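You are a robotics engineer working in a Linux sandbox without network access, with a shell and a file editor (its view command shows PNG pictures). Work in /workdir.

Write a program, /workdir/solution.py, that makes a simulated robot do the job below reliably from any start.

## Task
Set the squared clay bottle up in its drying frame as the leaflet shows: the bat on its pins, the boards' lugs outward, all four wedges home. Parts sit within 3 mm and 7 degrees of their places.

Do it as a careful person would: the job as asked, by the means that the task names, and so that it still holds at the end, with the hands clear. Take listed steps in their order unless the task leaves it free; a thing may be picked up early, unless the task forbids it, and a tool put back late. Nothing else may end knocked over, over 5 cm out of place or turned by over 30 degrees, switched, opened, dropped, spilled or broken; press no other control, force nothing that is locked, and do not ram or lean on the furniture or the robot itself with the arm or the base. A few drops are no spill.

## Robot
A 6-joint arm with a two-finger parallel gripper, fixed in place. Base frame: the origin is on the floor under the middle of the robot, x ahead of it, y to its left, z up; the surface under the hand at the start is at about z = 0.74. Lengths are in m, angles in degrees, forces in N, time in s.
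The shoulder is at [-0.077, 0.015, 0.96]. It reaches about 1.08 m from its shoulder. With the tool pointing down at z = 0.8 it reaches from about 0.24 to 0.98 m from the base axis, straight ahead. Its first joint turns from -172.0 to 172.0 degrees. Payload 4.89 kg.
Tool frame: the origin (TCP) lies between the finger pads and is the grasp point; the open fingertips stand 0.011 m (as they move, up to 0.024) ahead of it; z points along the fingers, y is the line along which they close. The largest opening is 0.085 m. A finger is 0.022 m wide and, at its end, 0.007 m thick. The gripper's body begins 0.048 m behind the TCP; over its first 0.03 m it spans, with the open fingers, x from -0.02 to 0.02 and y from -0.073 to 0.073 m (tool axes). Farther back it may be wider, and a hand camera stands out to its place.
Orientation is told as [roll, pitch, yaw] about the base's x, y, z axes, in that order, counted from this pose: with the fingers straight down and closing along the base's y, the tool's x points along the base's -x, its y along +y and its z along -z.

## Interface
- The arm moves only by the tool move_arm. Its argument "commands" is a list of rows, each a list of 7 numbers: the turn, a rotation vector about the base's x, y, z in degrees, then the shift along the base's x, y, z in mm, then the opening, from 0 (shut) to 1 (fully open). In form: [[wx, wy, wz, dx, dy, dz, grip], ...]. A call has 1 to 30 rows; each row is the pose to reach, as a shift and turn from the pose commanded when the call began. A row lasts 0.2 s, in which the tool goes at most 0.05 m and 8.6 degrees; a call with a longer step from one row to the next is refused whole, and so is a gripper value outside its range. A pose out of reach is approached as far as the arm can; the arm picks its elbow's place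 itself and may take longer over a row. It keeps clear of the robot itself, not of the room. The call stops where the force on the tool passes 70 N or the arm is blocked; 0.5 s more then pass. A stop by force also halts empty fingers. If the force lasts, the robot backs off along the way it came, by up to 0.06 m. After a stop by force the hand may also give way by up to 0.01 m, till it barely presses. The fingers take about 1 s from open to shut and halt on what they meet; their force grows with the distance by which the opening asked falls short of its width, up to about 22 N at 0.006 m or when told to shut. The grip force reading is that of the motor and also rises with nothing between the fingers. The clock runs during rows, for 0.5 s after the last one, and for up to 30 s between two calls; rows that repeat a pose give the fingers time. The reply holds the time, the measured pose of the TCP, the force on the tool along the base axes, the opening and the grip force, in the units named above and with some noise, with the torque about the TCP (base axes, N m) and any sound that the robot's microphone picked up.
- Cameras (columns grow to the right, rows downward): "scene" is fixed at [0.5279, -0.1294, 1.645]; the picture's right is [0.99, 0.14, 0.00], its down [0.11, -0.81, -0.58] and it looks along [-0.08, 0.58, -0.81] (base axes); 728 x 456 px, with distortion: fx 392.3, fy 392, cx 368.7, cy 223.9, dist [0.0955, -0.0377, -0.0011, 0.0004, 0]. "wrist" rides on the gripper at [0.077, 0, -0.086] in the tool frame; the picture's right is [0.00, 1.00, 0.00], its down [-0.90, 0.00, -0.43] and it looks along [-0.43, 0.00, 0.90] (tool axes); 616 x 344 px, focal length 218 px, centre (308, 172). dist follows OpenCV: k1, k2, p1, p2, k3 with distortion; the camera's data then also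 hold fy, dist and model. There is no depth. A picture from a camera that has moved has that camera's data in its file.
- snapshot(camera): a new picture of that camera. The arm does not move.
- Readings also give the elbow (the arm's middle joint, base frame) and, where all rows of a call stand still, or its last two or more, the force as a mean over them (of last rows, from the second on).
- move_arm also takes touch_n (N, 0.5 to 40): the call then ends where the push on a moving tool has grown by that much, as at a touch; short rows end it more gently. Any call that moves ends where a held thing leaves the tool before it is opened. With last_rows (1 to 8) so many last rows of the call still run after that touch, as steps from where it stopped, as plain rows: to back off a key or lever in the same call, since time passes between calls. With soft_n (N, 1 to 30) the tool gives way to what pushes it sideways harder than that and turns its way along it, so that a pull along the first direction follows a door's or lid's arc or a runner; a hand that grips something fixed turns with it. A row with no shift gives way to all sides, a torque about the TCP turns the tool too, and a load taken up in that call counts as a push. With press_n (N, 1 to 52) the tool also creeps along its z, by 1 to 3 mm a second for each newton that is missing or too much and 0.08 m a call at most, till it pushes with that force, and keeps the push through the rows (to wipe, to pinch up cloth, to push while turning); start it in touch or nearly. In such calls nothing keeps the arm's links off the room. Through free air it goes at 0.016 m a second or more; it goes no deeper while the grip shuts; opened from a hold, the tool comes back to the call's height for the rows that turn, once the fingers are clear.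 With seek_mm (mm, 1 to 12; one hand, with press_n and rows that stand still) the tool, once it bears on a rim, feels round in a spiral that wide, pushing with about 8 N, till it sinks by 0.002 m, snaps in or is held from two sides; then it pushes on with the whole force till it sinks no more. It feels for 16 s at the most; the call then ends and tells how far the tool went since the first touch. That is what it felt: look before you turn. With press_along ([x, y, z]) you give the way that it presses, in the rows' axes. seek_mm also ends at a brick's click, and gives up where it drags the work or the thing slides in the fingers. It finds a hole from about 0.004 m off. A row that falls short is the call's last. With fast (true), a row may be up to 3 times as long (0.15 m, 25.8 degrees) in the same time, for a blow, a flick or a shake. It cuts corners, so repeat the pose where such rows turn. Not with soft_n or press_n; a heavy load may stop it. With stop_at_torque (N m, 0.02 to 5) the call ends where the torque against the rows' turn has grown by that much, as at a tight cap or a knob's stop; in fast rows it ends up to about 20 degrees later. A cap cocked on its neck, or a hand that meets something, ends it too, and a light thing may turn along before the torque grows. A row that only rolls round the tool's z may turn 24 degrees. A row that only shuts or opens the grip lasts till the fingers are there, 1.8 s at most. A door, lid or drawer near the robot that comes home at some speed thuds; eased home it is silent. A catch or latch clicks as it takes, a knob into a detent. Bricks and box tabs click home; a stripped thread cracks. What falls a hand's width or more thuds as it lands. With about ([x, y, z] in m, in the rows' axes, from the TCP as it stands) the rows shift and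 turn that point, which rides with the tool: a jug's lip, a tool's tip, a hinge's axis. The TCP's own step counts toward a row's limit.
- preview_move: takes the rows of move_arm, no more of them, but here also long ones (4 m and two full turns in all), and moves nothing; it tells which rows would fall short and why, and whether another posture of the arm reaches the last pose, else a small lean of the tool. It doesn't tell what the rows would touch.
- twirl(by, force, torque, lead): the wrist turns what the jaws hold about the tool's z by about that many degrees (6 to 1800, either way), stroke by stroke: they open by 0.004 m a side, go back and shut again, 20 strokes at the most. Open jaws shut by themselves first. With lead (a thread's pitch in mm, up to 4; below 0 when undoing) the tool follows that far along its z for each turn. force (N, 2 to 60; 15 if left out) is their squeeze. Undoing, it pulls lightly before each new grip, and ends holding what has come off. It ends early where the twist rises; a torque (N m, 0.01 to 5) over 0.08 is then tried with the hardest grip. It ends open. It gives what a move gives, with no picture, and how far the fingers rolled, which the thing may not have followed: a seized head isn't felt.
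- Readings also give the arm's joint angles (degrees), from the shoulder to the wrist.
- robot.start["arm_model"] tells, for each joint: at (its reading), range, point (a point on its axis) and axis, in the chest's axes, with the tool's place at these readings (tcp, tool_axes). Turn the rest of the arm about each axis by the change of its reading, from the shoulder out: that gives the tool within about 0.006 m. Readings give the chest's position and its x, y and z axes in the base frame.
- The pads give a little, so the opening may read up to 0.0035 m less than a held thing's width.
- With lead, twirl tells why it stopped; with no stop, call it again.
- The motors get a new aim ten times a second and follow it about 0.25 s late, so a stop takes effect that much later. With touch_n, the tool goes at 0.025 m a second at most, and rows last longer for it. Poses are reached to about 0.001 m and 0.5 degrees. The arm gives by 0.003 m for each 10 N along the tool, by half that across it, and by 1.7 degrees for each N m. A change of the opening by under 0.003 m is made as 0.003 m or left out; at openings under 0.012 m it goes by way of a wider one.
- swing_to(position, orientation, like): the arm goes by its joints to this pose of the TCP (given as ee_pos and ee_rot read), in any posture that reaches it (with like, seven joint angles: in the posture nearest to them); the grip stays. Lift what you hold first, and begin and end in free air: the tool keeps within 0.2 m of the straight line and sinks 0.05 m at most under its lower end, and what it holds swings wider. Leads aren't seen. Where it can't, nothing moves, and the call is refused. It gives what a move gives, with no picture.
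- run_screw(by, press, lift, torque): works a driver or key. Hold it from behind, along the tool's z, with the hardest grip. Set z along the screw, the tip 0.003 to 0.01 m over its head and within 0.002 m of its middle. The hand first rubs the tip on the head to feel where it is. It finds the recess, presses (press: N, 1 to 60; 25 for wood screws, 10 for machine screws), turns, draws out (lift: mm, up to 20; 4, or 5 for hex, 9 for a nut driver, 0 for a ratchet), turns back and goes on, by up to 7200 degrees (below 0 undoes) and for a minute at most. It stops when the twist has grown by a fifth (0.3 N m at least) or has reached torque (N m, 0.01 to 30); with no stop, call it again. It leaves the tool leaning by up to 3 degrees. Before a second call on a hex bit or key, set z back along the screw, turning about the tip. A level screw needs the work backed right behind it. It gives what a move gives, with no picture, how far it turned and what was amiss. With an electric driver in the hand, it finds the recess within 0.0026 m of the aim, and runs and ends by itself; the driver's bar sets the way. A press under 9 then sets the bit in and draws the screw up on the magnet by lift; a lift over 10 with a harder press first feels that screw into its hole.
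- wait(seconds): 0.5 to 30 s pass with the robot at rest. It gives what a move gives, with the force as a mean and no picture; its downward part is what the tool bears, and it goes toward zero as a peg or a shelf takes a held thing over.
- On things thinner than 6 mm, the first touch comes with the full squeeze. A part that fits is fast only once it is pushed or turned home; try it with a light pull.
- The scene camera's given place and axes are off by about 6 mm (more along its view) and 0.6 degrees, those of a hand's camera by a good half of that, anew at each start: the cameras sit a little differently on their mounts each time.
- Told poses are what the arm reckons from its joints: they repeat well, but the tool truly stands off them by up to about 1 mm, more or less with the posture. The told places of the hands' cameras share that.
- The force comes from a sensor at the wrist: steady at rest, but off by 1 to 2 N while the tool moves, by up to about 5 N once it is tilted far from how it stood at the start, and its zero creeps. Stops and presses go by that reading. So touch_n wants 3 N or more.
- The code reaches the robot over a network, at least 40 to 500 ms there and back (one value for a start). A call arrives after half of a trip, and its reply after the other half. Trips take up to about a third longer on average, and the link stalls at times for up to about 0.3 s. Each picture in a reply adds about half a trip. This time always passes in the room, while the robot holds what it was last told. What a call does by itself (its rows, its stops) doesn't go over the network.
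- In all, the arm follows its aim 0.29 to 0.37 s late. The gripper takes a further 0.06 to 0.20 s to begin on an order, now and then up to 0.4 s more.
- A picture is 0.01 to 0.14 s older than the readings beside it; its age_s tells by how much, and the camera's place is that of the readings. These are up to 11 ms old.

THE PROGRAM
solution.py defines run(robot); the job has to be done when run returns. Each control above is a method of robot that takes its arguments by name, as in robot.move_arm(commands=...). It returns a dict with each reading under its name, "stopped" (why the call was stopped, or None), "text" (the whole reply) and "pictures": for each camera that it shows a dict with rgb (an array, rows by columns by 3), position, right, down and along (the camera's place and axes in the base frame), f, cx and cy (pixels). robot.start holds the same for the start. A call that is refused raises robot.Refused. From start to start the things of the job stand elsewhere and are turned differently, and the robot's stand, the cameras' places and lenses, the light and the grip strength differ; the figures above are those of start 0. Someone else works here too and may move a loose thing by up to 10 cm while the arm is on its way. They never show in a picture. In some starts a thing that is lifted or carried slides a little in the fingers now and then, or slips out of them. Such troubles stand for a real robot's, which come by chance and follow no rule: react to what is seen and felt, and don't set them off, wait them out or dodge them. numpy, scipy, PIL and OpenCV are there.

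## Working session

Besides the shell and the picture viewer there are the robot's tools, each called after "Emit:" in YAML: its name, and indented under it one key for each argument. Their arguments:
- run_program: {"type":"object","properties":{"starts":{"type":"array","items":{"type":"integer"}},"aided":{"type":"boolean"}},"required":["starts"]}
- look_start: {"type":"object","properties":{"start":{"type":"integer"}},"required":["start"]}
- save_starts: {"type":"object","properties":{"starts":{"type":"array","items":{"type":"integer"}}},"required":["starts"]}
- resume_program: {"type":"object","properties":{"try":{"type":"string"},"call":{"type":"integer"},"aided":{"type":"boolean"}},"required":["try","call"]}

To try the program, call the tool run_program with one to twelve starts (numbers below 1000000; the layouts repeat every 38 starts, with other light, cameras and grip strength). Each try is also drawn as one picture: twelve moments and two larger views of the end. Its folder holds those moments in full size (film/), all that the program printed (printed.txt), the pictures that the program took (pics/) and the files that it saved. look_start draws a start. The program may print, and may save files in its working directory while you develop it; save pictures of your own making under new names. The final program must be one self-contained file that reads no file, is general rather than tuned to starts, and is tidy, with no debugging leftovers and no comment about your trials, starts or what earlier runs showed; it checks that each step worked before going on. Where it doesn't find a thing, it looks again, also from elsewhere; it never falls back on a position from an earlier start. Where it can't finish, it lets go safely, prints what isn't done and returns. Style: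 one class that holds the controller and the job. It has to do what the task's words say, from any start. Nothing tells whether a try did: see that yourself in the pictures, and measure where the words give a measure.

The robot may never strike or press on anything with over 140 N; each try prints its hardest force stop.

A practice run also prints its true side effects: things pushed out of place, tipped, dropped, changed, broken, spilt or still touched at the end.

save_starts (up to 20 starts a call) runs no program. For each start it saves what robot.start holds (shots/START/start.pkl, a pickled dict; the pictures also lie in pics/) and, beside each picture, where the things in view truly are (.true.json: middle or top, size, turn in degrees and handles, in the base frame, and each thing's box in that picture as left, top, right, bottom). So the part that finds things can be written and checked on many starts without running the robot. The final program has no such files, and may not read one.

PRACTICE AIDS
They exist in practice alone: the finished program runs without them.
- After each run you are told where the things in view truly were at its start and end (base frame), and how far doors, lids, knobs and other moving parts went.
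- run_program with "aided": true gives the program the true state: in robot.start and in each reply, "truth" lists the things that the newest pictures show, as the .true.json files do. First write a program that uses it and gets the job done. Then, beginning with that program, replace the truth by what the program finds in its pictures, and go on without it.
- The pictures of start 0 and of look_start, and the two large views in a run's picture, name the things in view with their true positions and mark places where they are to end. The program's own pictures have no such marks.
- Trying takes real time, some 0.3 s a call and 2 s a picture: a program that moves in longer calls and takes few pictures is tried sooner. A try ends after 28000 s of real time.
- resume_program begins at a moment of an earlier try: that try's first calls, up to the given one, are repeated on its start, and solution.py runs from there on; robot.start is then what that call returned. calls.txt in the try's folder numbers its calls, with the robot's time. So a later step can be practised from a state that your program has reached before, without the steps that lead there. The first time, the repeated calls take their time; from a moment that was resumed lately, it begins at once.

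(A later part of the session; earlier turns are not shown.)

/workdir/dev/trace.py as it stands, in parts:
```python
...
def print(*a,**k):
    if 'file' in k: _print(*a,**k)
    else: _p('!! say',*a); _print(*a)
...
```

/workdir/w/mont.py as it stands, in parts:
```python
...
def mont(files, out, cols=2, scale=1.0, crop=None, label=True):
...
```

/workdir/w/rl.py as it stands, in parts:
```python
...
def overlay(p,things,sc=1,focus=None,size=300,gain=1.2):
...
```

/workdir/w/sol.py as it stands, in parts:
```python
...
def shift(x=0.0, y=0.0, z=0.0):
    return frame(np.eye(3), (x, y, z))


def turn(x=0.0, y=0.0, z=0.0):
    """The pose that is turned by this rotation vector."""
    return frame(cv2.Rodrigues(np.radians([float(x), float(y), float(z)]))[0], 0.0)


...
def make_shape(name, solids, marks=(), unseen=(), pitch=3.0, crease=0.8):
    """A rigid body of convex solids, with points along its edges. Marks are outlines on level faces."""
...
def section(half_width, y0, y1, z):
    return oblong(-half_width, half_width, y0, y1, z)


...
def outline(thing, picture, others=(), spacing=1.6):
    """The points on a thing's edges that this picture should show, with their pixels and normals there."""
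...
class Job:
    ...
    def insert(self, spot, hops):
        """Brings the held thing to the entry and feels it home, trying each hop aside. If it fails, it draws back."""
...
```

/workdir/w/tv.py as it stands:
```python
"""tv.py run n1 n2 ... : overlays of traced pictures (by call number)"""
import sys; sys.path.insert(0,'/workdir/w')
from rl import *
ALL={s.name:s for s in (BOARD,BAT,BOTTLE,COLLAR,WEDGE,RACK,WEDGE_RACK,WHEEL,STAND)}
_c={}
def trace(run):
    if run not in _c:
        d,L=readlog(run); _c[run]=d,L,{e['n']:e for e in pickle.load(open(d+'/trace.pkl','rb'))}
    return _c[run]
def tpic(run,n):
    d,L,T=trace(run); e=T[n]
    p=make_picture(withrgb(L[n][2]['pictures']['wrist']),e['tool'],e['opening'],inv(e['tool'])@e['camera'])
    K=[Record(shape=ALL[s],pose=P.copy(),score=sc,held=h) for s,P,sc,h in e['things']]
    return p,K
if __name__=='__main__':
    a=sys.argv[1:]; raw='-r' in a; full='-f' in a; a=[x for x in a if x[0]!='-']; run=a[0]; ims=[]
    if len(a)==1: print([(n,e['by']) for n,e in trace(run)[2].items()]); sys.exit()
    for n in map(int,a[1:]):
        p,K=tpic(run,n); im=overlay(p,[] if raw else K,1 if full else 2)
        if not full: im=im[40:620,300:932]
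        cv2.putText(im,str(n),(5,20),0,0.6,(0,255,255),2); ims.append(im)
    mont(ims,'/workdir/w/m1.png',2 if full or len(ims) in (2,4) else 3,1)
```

View /workdir/w/m1.png

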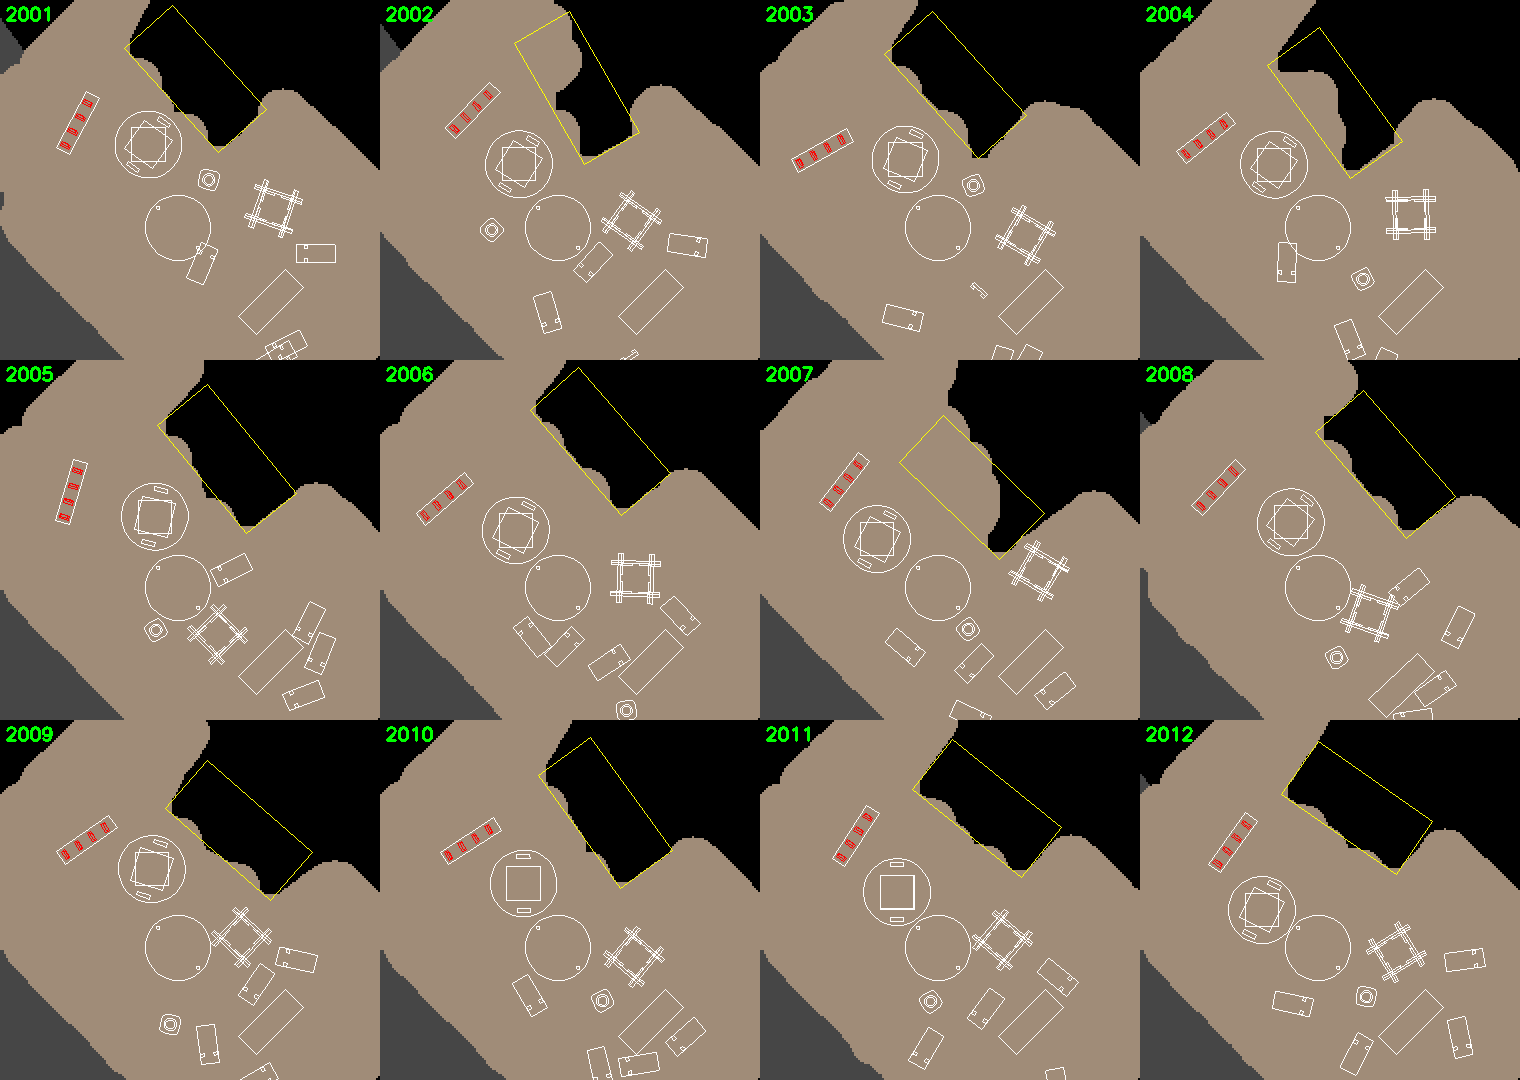

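```bash
cd /workdir && cat > w/t_x.py <<'EOF'
import sys; sys.path.insert(0,'/workdir/w')
from tv import *
LEAF=make_shape('leaflet',[np.concatenate([section(210,-96.5,96.5,0),section(210,36,39,265)])],pitch=6)
ims=[]
for run in ('031_start2007','029_start2002','029_start2004'):
    d,L,T=trace(run); leaf=next(t for n,kw,r in L if not isinstance(r,str) for t in r.get('truth') or [] if t['name']=='leaflet')
    t=Record(shape=LEAF,pose=shift(*np.array(leaf['centre'][:2])*1e3,740)@turn(z=leaf['yaw']))
    P=[tpic(run,n)[0] for n in sorted(T)[:13]]; P.sort(key=lambda p:-len(outline(t,p).index))
    print(run,leaf,[len(outline(t,p).index) for p in P])
    ims+=[overlay(p,[t],1,gain=1.0) for p in P[:3]]
mont(ims,'/workdir/w/m1.png',3,1)
EOF
python w/t_x.py
```

```text
031_start2007 {'name': 'leaflet', 'centre': [0.546, 0.816, 0.873], 'size': [0.42, 0.193, 0.265], 'yaw': -44.0, 'tilt': 0, 'foot_top_z': [0.74, 1.005]} [243, 214, 201, 127, 110, 98, 93, 86, 76, 51, 48, 0, 0]
029_start2002 {'name': 'leaflet', 'centre': [0.609, 0.829, 0.873], 'size': [0.42, 0.193, 0.265], 'yaw': -60.0, 'tilt': 0, 'foot_top_z': [0.74, 1.005]} [260, 214, 202, 188, 155, 153, 105, 78, 69, 66, 0, 0, 0]
029_start2004 {'name': 'leaflet', 'centre': [0.461, 0.925, 0.873], 'size': [0.42, 0.193, 0.265], 'yaw': -54.0, 'tilt': 0, 'foot_top_z': [0.74, 1.005]} [194, 191, 177, 145, 131, 119, 89, 58, 53, 52, 45, 0, 0]
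```

View /workdir/w/m1.png

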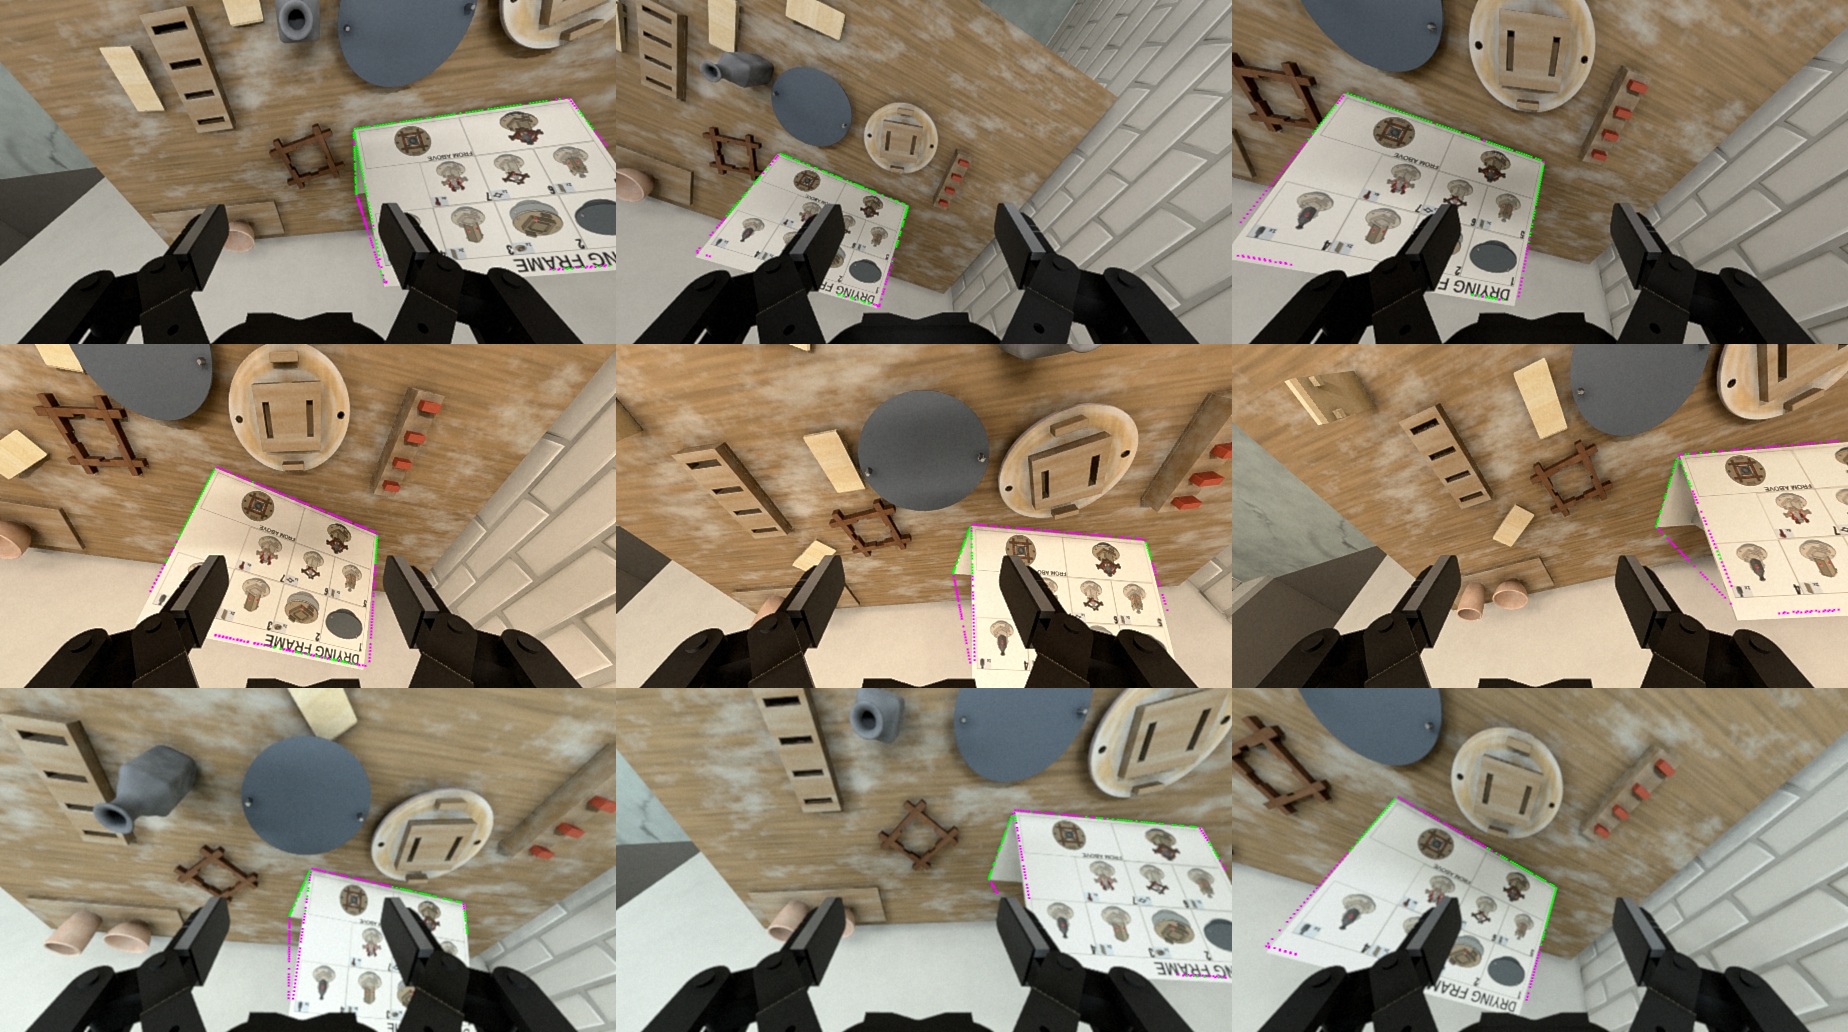

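```bash
cd /workdir; ls; wc -l src/*.py; cat build.py
```

```text
build.py
dev
pics
runs
shots
solution.py
src
start0
w
   281 src/a_base.py
   134 src/b_camera.py
   135 src/c_fit.py
   404 src/d_find.py
   322 src/e_plan.py
   696 src/f_job.py
  1972 total
import sys,glob
parts=sorted(glob.glob('/workdir/src/[a-y]_*.py'))
s=''.join(open(p).read() for p in parts)
open('/workdir/w/sol.py','w').write(s)
for tail in sys.argv[1:]: s+='\n\n'+open(f'/workdir/dev/{tail}.py').read()
open('/workdir/solution.py','w').write(s); print(len(s.splitlines()),'lines')
```

```bash
cd /workdir; cat src/a_base.py src/b_camera.py
```

```text
"""Sets the squared clay bottle up in its drying frame.

Order of work, as on the leaflet: bat, two boards, bottle, two boards, collar, four wedges.
Everything is found with the wrist camera, by fitting the parts' edges to its pictures.
Each move is: look closely, grip, see how the part sits in the fingers, feel it home, and look whether it is there.
Boards that lie on the table are first stood up in their rack. What has been moved or has slipped is looked for again.
Lengths are in mm, angles in degrees, poses are 4 x 4 matrices in the robot's base frame.
"""
from contextlib import suppress
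from functools import lru_cache
from itertools import combinations, cycle, islice, product
from types import SimpleNamespace as Record

import cv2
import numpy as np
from numpy.linalg import inv, norm
from scipy.optimize import least_squares
from scipy.spatial import ConvexHull
from scipy.spatial.transform import Rotation

TABLE, STAND_TOP = 740.0, 770.0
UP = np.array([0.0, 0.0, 1.0])


# ---------------------------------------------------------------- poses

def frame(axes, origin):
    pose = np.eye(4)
    pose[:3, :3], pose[:3, 3] = axes, origin
    return pose


def shift(x=0.0, y=0.0, z=0.0):
    return frame(np.eye(3), (x, y, z))


def turn(x=0.0, y=0.0, z=0.0):
    """The pose that is turned by this rotation vector."""
    return frame(cv2.Rodrigues(np.radians([float(x), float(y), float(z)]))[0], 0.0)


def placed(pose, points):
    """Points of a pose's own frame, seen from outside it. Takes a stack of poses too."""
    return points @ np.swapaxes(pose[..., :3, :3], -1, -2) + pose[..., None, :3, 3]


def unit(vectors):
    return vectors / (norm(vectors, axis=-1, keepdims=True) + 1e-12)


def bearing(vector):
    return np.degrees(np.arctan2(vector[1], vector[0]))


def polar(radius, azimuth, z=TABLE):
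    return np.array([radius * np.cos(np.radians(azimuth)), radius * np.sin(np.radians(azimuth)), z])


def difference(start, end):
    """The turn and the shift, along the base's axes, that lead from one pose to another."""
    spin = Rotation.from_matrix(end[:3, :3] @ start[:3, :3].T).as_rotvec(degrees=True)
    return spin, end[:3, 3] - start[:3, 3]


def apart(start, end):
    """Angle and distance between two poses."""
    return tuple(norm(part) for part in difference(start, end))


def line(start, end, step, angle=7.5):
    """Evenly spaced poses after start, up to end."""
    spin, way = difference(start, end)
    count = int(np.ceil(max(norm(way) / step, norm(spin) / angle, 1e-6)))
    return [frame(turn(*spin * share)[:3, :3] @ start[:3, :3], start[:3, 3] + way * share)
            for share in np.arange(1, count + 1) / count]


def polyline(corners, step, angle=7.5):
    return [pose for start, end in zip(corners, corners[1:]) for pose in line(start, end, step, angle)]


# ---------------------------------------------------------------- the arm

DOWN = turn(y=180)
SHOULDER = np.array([60.0, 0.0, 960.0])
UPPER_ARM, FOREARM, SIDE_STEP, WRIST_STEP, HAND = 425.0, 392.0, 134.0, 100.0, 242.0
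JOINT_LOW = np.array([-165.0, -14.0, 14.0, -62.0, 20.0, -174.0])
JOINT_HIGH = np.array([165.0, 108.0, 157.0, 250.0, 150.0, 174.0])
FULLY_OPEN = 85.0


def posture(tools):
    """Inverse kinematics, elbow up, for a stack of tool poses."""
    tools = np.asarray(tools).reshape(-1, 4, 4)
    x, y, z, tcp = (tools[:, :3, k] for k in range(4))
    wrist = tcp - HAND * z - SHOULDER
    reach = np.maximum(np.hypot(wrist[:, 0], wrist[:, 1]), SIDE_STEP)
    swing = np.arctan2(wrist[:, 1], wrist[:, 0]) - np.arcsin(SIDE_STEP / reach)
    ahead = np.stack([np.cos(swing), np.sin(swing), 0 * swing], 1)
    left = np.cross(UP, ahead)
    link = unit(np.cross(z, left))
    knee = wrist - WRIST_STEP * link
    out, high = (knee * ahead).sum(1), knee[:, 2]
    cosine = np.clip((out ** 2 + high ** 2 - UPPER_ARM ** 2 - FOREARM ** 2) / (2 * UPPER_ARM * FOREARM), -1, 1)
    bend = np.arccos(cosine)
    lean = np.arctan2(out, high) - np.arctan2(FOREARM * np.sin(bend), UPPER_ARM + FOREARM * cosine)
    pitch = np.arctan2(-link[:, 2], (link * ahead).sum(1))
    side = np.arccos(np.clip((z * left).sum(1), -1, 1))
    roll = np.arctan2((link * y).sum(1), -(link * x).sum(1))
    joints = np.degrees(np.stack([swing, lean, bend, lean + bend - pitch, side, roll], 1))
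    elbow = UPPER_ARM * (np.sin(lean)[:, None] * ahead + np.cos(lean)[:, None] * UP)
    cuff = knee - SIDE_STEP * left
    spine = [wrist + 90 * z, wrist + 45 * z, wrist, wrist - 15 * z, (wrist + knee) / 2, knee, knee - 12 * link,
             (knee + cuff) / 2, cuff] + [cuff + (elbow - cuff) * share for share in (0.15, 0.3, 0.5)]
    return Record(slack=np.minimum(joints - JOINT_LOW, JOINT_HIGH - joints).min(1),
                  angles=np.degrees(np.stack([swing, pitch, side, roll], 1)), spine=np.stack(spine, 1) + SHOULDER)


def tool_axes(swing, pitch, side, roll):
    """The tool's axes for the four angles that posture() gives."""
    return (turn(z=swing) @ turn(y=pitch) @ turn(x=90 - side) @ DOWN @ turn(z=roll))[:3, :3]


def arc(start, end, bow=0.0):
    """Poses from start to end, round the base, that keep the wrist's joints within their ranges."""
    angles = posture([start, end]).angles
    radii = [norm(pose[:2, 3]) for pose in (start, end)]
    azimuths = [bearing(pose[:2, 3]) for pose in (start, end)]
    length = norm(end[:3, 3] - start[:3, 3]) + 2 * abs(bow)
    count = int(np.ceil(max(length / 12, np.abs(angles[1] - angles[0]).sum() / 4, 1)))
    poses = []
    for share in np.arange(1, count + 1) / count:
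        def mix(a, b):
            return a + (b - a) * share
        spot = polar(mix(*radii) + bow * np.sin(np.pi * share), mix(*azimuths), mix(start[2, 3], end[2, 3]))
        poses.append(frame(tool_axes(*mix(*angles)), spot))
    return poses


def fingertip(opening):
    """How far the fingertips stand ahead of the TCP."""
    return float(np.interp(opening, [0, 13, 28, 42, 54, 60, 72, 85], [23.9, 24, 23.5, 22.2, 19.9, 18.9, 15.5, 10.7]))


def box(x0, x1, y0, y1, z0, z1):
    return np.array(list(product((x0, x1), (y0, y1), (z0, z1))), float)


def finger_boxes(opening):
    half, tip = opening / 2, fingertip(opening)
    one = [box(-11, 11, half, half + 7.5, tip - 39, tip),
           box(-10, 10, half + 5, half + 13.5, tip - 39, tip - 7),
           box(-10, 10, half + 5, half + 24, tip - 45, tip - 30),
           box(-20, 20, half - 6, half + 38, tip - 60, tip - 39),
           box(-20, 20, 20, min(73, half + 46), -90, tip - 55)]
    return one + [corners * [1, -1, 1] for corners in one]


@lru_cache(None)
def hand_points(opening):
    """Points on the skin of the fingers, the gripper's body and its cameras, in the tool's frame."""
    rigid = [box(-20, 20, -25, 25, -90, -48), box(-34, 34, -34, 34, -150, -85),
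             box(62, 99, -22, 22, -114, -76), box(34, 62, -15, 15, -125, -100), box(-52, -30, -17, 17, -120, -72)]
    points = []
    for corners in finger_boxes(opening) + rigid:
        low, high = corners.min(0), corners.max(0)
        pitch = 7.5 if high[2] > 0 else 16
        grid = np.array(list(product(*(np.linspace(a, b, int(np.ceil((b - a) / pitch)) + 1)
                                       for a, b in zip(low, high)))))
        on_faces = (np.isclose(grid, low) | np.isclose(grid, high)).sum(1)
        points.append(grid[(on_faces > 1) | np.isclose(grid[:, 2], high[2])])
    return np.concatenate(points)


# ---------------------------------------------------------------- the parts' shapes

def ring(radius, z, x=0.0, sides=24):
    angles = (np.arange(sides) + 0.5) * 2 * np.pi / sides
    radius = radius / np.cos(np.pi / sides)
    return np.stack([x + radius * np.cos(angles), radius * np.sin(angles), np.full(sides, float(z))], 1)


def drum(radius, z0, z1, top_radius=None, x=0.0, sides=24):
    return np.concatenate([ring(radius, z0, x, sides), ring(top_radius or radius, z1, x, sides)])


def oblong(x0, x1, y0, y1, z):
    return np.array([[x0, y0, z], [x1, y0, z], [x1, y1, z], [x0, y1, z]], float)


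def squircle(half, power, z):
    points = ring(1.0, z, sides=32)
    points[:, :2] *= half / norm(points[:, :2], power, axis=1, keepdims=True)
    return points


def depth_in(shape, points):
    """Distance of points from a shape, negative inside it; a little short off its corners."""
    if len(points) > 2000:
        return np.concatenate([depth_in(shape, batch) for batch in np.array_split(points, len(points) // 2000 + 1)])
    return np.maximum.reduceat(shape.planes[:, :3] @ points.T + shape.planes[:, 3:], shape.first).min(0)


def make_shape(name, solids, marks=(), unseen=(), pitch=3.0, crease=0.8):
    """A rigid body of convex solids, with points along its edges. Marks are outlines on level faces."""
    planes, edges = [], []
    for index, corners in enumerate([*solids, *unseen]):
        hull = ConvexHull(corners)
        planes.append(np.unique(hull.equations.round(5), axis=0))
        for face, others in enumerate(hull.neighbors if index < len(solids) else ()):
            for k, other in enumerate(others):
                normals = hull.equations[[face, other], :3]
                if other > face and normals[0] @ normals[1] < 0.9995:
                    edges.append((*corners[np.delete(hull.simplices[face], k)], *normals, False))
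    edges += [(a, b, UP, UP, True) for loop in marks for a, b in zip(loop, np.roll(loop, -1, 0))]
    shape = Record(name=name, solids=list(solids), pitch=pitch,
                   planes=np.concatenate(planes), first=np.cumsum([0] + [len(p) for p in planes[:-1]]))
    samples = []
    for a, b, one, other, mark in edges:
        count = max(1, round(norm(b - a) / pitch))
        samples += [(a + (b - a) * (k + 0.5) / count, unit(b - a), one, other, [mark] * 3) for k in range(count)]
    samples = np.random.default_rng(0).permutation(np.array(samples, float))
    points, along, one, other, mark = samples.transpose(1, 0, 2)
    mark = mark[:, 0] > 0
    out, across = unit(one + other), unit(one - other)
    free = [depth_in(shape, points + 0.3 * (out + sign * 1.6 * across)) > 0 for sign in (1, -1)]
    covered = depth_in(shape, points + 0.3 * out) < 0
    keep = mark | np.where(covered, free[0] != free[1], free[0] & free[1])
    lift = 0.4 * np.where(covered[:, None], np.where(free[0][:, None], across, -across), out)
    shape.points, shape.along, shape.one, shape.other = points[keep], along[keep], one[keep], other[keep]
    shape.lifted = (points + lift)[keep]
    shape.sharp = (mark | ((one * other).sum(1) < crease))[keep]
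    everything = np.concatenate([*solids, *unseen])
    shape.low, shape.high = everything.min(0), everything.max(0)
    shape.middle = (shape.low + shape.high) / 2
    shape.radius = norm(everything - shape.middle, axis=1).max()
    between = (shape.points + np.roll(shape.points, 1, 0)) / 2
    shape.inner = between[np.argsort(depth_in(shape, between))[:40]]
    return shape


def section(half_width, y0, y1, z):
    return oblong(-half_width, half_width, y0, y1, z)


PIN_RADIUS, SLOT_RADIUS, SLOT_DEPTH, BAT_HEIGHT = 85.0, 33.9, 18.0, 27.0
BOARD_WIDTH, BOARD_HEIGHT, LUG_TOP = 54.0, 116.0, 92.0
COLLAR_HEIGHT, HEAD_HEIGHT, BOTTLE_HEIGHT = 16.0, 20.0, 150.0
RACK_SLOTS, RACK_FLOOR = (-78.0, -26.0, 26.0, 78.0), 8.0
WEDGE_SLOTS, WEDGE_RACK_HEIGHT = (-72.0, -24.0, 24.0, 72.0), 44.0

# A board's origin is the middle of its foot, a wedge's the top of its blade; both have y outward.
BOARD = make_shape("board", [
    np.concatenate([section(25.5, -3.5, 3.5, 0), section(27, -5, 5, 2.5), section(27, -5, 5, 108),
                    section(27, -5, 1.75, 115.6)]),
    box(15, 26, 5, 13, 83, 91.6), box(-26, -15, 5, 13, 83, 91.6)], pitch=2.5, crease=0.9)
WEDGE = make_shape("wedge", [box(-13.95, 13.95, 0.2, 12.4, -0.4, 19.35),
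                             np.concatenate([section(10, 0.2, 6.4, -0.4), section(7.55, 0, 1.4, -34.6)])], pitch=1.5)
COLLAR = make_shape("collar", [placed(turn(z=90 * k), box(*sides, 0, COLLAR_HEIGHT)) for k in range(4) for sides in (
    (45.15, 53.5, -74, 74), (39.7, 45.15, 10.6, 74), (39.7, 45.15, -74, -10.6))])
BOTTLE = make_shape("bottle", [
    np.concatenate([squircle(26, 6, 0), squircle(28, 6, 4), squircle(28, 6, 88), squircle(21, 2.5, 106),
                    ring(13, 121)]),
    drum(13, 121, 140),
    np.concatenate([ring(13, 140), ring(17.5, 146), ring(18.2, 147.7), ring(17.5, 149.3), ring(15.8, BOTTLE_HEIGHT)])],
    pitch=2.5)
# The bat's origin is the top of its plinth; its holes, and the wheel's pins, lie on the x axis.
BAT = make_shape(
    "bat",
    [drum(100, -BAT_HEIGHT, -SLOT_DEPTH, sides=64), box(-51, 51, -51, 51, -SLOT_DEPTH, 0),
     box(-20, 20, 76, 88, -SLOT_DEPTH, -0.5), box(-20, 20, -88, -76, -SLOT_DEPTH, -0.5)],
    marks=[mark for side in (1, -1) for mark in (
        oblong(side * 28.45, side * 39.3, -27.7, 27.7, 0), ring(6.1, -SLOT_DEPTH, side * PIN_RADIUS))])
PINS = make_shape("pins", [drum(4.8, 0, 14.5, 2.6, side * PIN_RADIUS, 16) for side in (1, -1)], pitch=1.0)
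WHEEL = make_shape("wheel", [drum(97.6, -10, 0, sides=64), *PINS.solids], unseen=[drum(60, -45, -10, sides=12)],
                   pitch=1.5)
STAND = make_shape("stand", [box(-50, 50, -50, 50, 0, STAND_TOP - TABLE)])
RACK = make_shape("board rack", [box(-38, 38, -100, 100, 0, 26)],
                  marks=[section(28, y - 5.8, y + 5.8, 26) for y in RACK_SLOTS])
WEDGE_RACK = make_shape("wedge rack", [box(-22, 22, -95, 95, 0, WEDGE_RACK_HEIGHT)],
                        marks=[section(10.4, y, y + 6.3, WEDGE_RACK_HEIGHT) for y in WEDGE_SLOTS])


# ---------------------------------------------------------------- pictures

MOUNT = shift(77, 0, -86) @ turn(y=-25.5) @ turn(z=90)


def make_picture(data, tool, opening, mount):
    rgb = np.asarray(data["rgb"])
    picture = Record(rgb=rgb, f=data["f"], centre=np.array([data["cx"] - 0.5, data["cy"] - 0.5]),
                     tool=tool, opening=opening, slopes=None)
    picture.tones = tones(picture)
    set_mount(picture, mount)
    return picture


def set_mount(picture, mount):
    """Puts the camera on the hand, and blanks what the fingers hide from it."""
    picture.camera = picture.tool @ mount
    hidden = np.ones(picture.rgb.shape[:2], np.uint8)
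    hidden[3:-3, 3:-3] = 0
    for corners in finger_boxes(picture.opening) + [box(-20, 20, -40, 40, -60, -48)]:
        corners = np.clip(corners, [-14, -99, -65], [14, 99, 99])
        pixels, _ = project(picture, placed(picture.tool, corners))
        cv2.fillConvexPoly(hidden, cv2.convexHull(pixels.round().astype(np.int32)), 1)
    picture.usable = 1 - cv2.dilate(hidden, np.ones((7, 7), np.uint8))


def project(picture, points):
    local = (points - picture.camera[:3, 3]) @ picture.camera[:3, :3]
    depth = np.maximum(local[..., 2], 1.0)
    return local[..., :2] / depth[..., None] * picture.f + picture.centre, depth


def rays_through(picture, pixels):
    rays = np.concatenate([(pixels - picture.centre) / picture.f, np.ones_like(pixels[..., :1])], -1)
    return rays @ picture.camera[:3, :3].T


def on_level(picture, pixels, z):
    """Where the rays through these pixels meet the height z."""
    rays = rays_through(picture, pixels)
    return picture.camera[:3, 3] + rays * (z - picture.camera[2, 3]) / np.minimum(rays[..., 2:], -1e-6)


def sample(image, pixels, method=cv2.INTER_LINEAR):
    grid = pixels.reshape(-1, pixels.shape[-2], 2).astype(np.float32)
    return cv2.remap(image, grid, None, method).reshape(pixels.shape[:-1] + image.shape[2:])


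def viewpoint(target, distance, azimuth, slant=0.0):
    """The tool pose whose camera sees the target clear of the fingers, looking slant away from straight down."""
    sight = turn(z=azimuth) @ turn(y=-slant)
    pose = sight @ turn(y=12) @ DOWN
    pose[:3, 3] = target + distance * sight[:3, 2] - pose[:3, :3] @ MOUNT[:3, 3]
    return pose


def level_grid(centre, reach, step):
    """Points of a level square; its rows go along y."""
    steps = np.arange(-reach, reach + step / 2, step)
    x, y = np.meshgrid(centre[0] + steps, centre[1] + steps)
    return np.dstack([x, y, np.full(x.shape, centre[2])]).astype(np.float32)


def from_above(picture, image, grid, slant=60.0):
    """An image of this picture, redrawn on a level grid, and where it is valid."""
    pixels, _ = project(picture, grid)
    rays = grid - picture.camera[:3, 3]
    steep = np.hypot(rays[..., 0], rays[..., 1]) < -rays[..., 2] * np.tan(np.radians(slant))
    return sample(image, pixels), steep & (sample(picture.usable, pixels, cv2.INTER_NEAREST) > 0)


def blur(image, sigma):
    return cv2.GaussianBlur(image, (0, 0), sigma)


def grain_matches(pictures, table, step=1.6):
    """Spots of the table's grain, as pixels in two pictures each."""
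    centre = np.mean([picture.camera[:3, 3] for picture in pictures], 0)
    grid = level_grid([centre[0], centre[1], table], 680, step)
    layers = []
    for picture in pictures:
        grey, valid = from_above(picture, np.log(picture.rgb[..., 1:].mean(2, dtype=np.float32) + 8), grid, 52)
        grain = blur(grey, 1.0) - blur(grey, 4.0)
        strong = cv2.dilate((np.abs(grain) > 0.2).astype(np.uint8), np.ones((9, 9), np.uint8)) > 0
        grain /= np.sqrt(blur(grain ** 2, 6.0) + 1e-4)
        valid = cv2.erode((valid & ~strong).astype(np.uint8), np.ones((19, 19), np.uint8))
        layers.append((np.clip(128 + 45 * grain, 0, 255).astype(np.uint8), valid))
    matches = []
    for i, (grain, valid) in enumerate(layers):
        spots = cv2.goodFeaturesToTrack(grain, 250, 0.05, 10, mask=valid, blockSize=13)
        for j in range(i + 1, len(layers) if spots is not None else 0):
            here = spots[layers[j][1][spots[:, 0, 1].astype(int), spots[:, 0, 0].astype(int)] > 0]
            if len(here) < 8:
                continue
            there, found, error = cv2.calcOpticalFlowPyrLK(grain, layers[j][0], here, None, maxLevel=1)
            good = (found[:, 0] > 0) & (error[:, 0] < 22)
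            ends = [grid[0, 0] + np.pad(step * cells[good, 0], ((0, 0), (0, 1))) for cells in (here, there)]
            one, other = pictures[i], pictures[j]
            matches.append((one, project(one, ends[0])[0], other, project(other, ends[1])[0]))
    return matches


def calibrate(pictures):
    """How the camera truly sits on the hand: the way in which the table's grain overlaps between pictures."""
    def mount_for(state):
        return shift(*state[3:6]) @ MOUNT @ turn(*state[:3])

    def misfit(state):
        mount = mount_for(state)
        for picture in pictures:
            picture.camera = picture.tool @ mount
        gaps = [(on_level(one, here, TABLE + state[6]) - on_level(other, there, TABLE + state[6]))[:, :2].ravel()
                for one, here, other, there in matches]
        return np.concatenate(gaps + [state * [0.2, 0.2, 0.2, 0.02, 0.02, 0.02, 0.2]])

    state = np.zeros(7)
    for scale in (1.5, 0.5, 0.4):
        matches = grain_matches(pictures, TABLE + state[6])
        state = least_squares(misfit, state, loss="cauchy", f_scale=scale).x
        for picture in pictures:
            set_mount(picture, mount_for(state))
    return mount_for(state)


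def told_camera(data):
    axes = Rotation.from_matrix(np.stack([data["right"], data["down"], data["along"]], 1)).as_matrix()
    return frame(axes, 1000 * np.asarray(data["position"]))


def tool_from_camera(camera, offset):
    """The camera's told pose is finer than the tool's, but it is off by a fixed turn and shift."""
    return frame(turn(*offset[:3])[:3, :3] @ camera[:3, :3], camera[:3, 3] + offset[3:]) @ inv(MOUNT)
```

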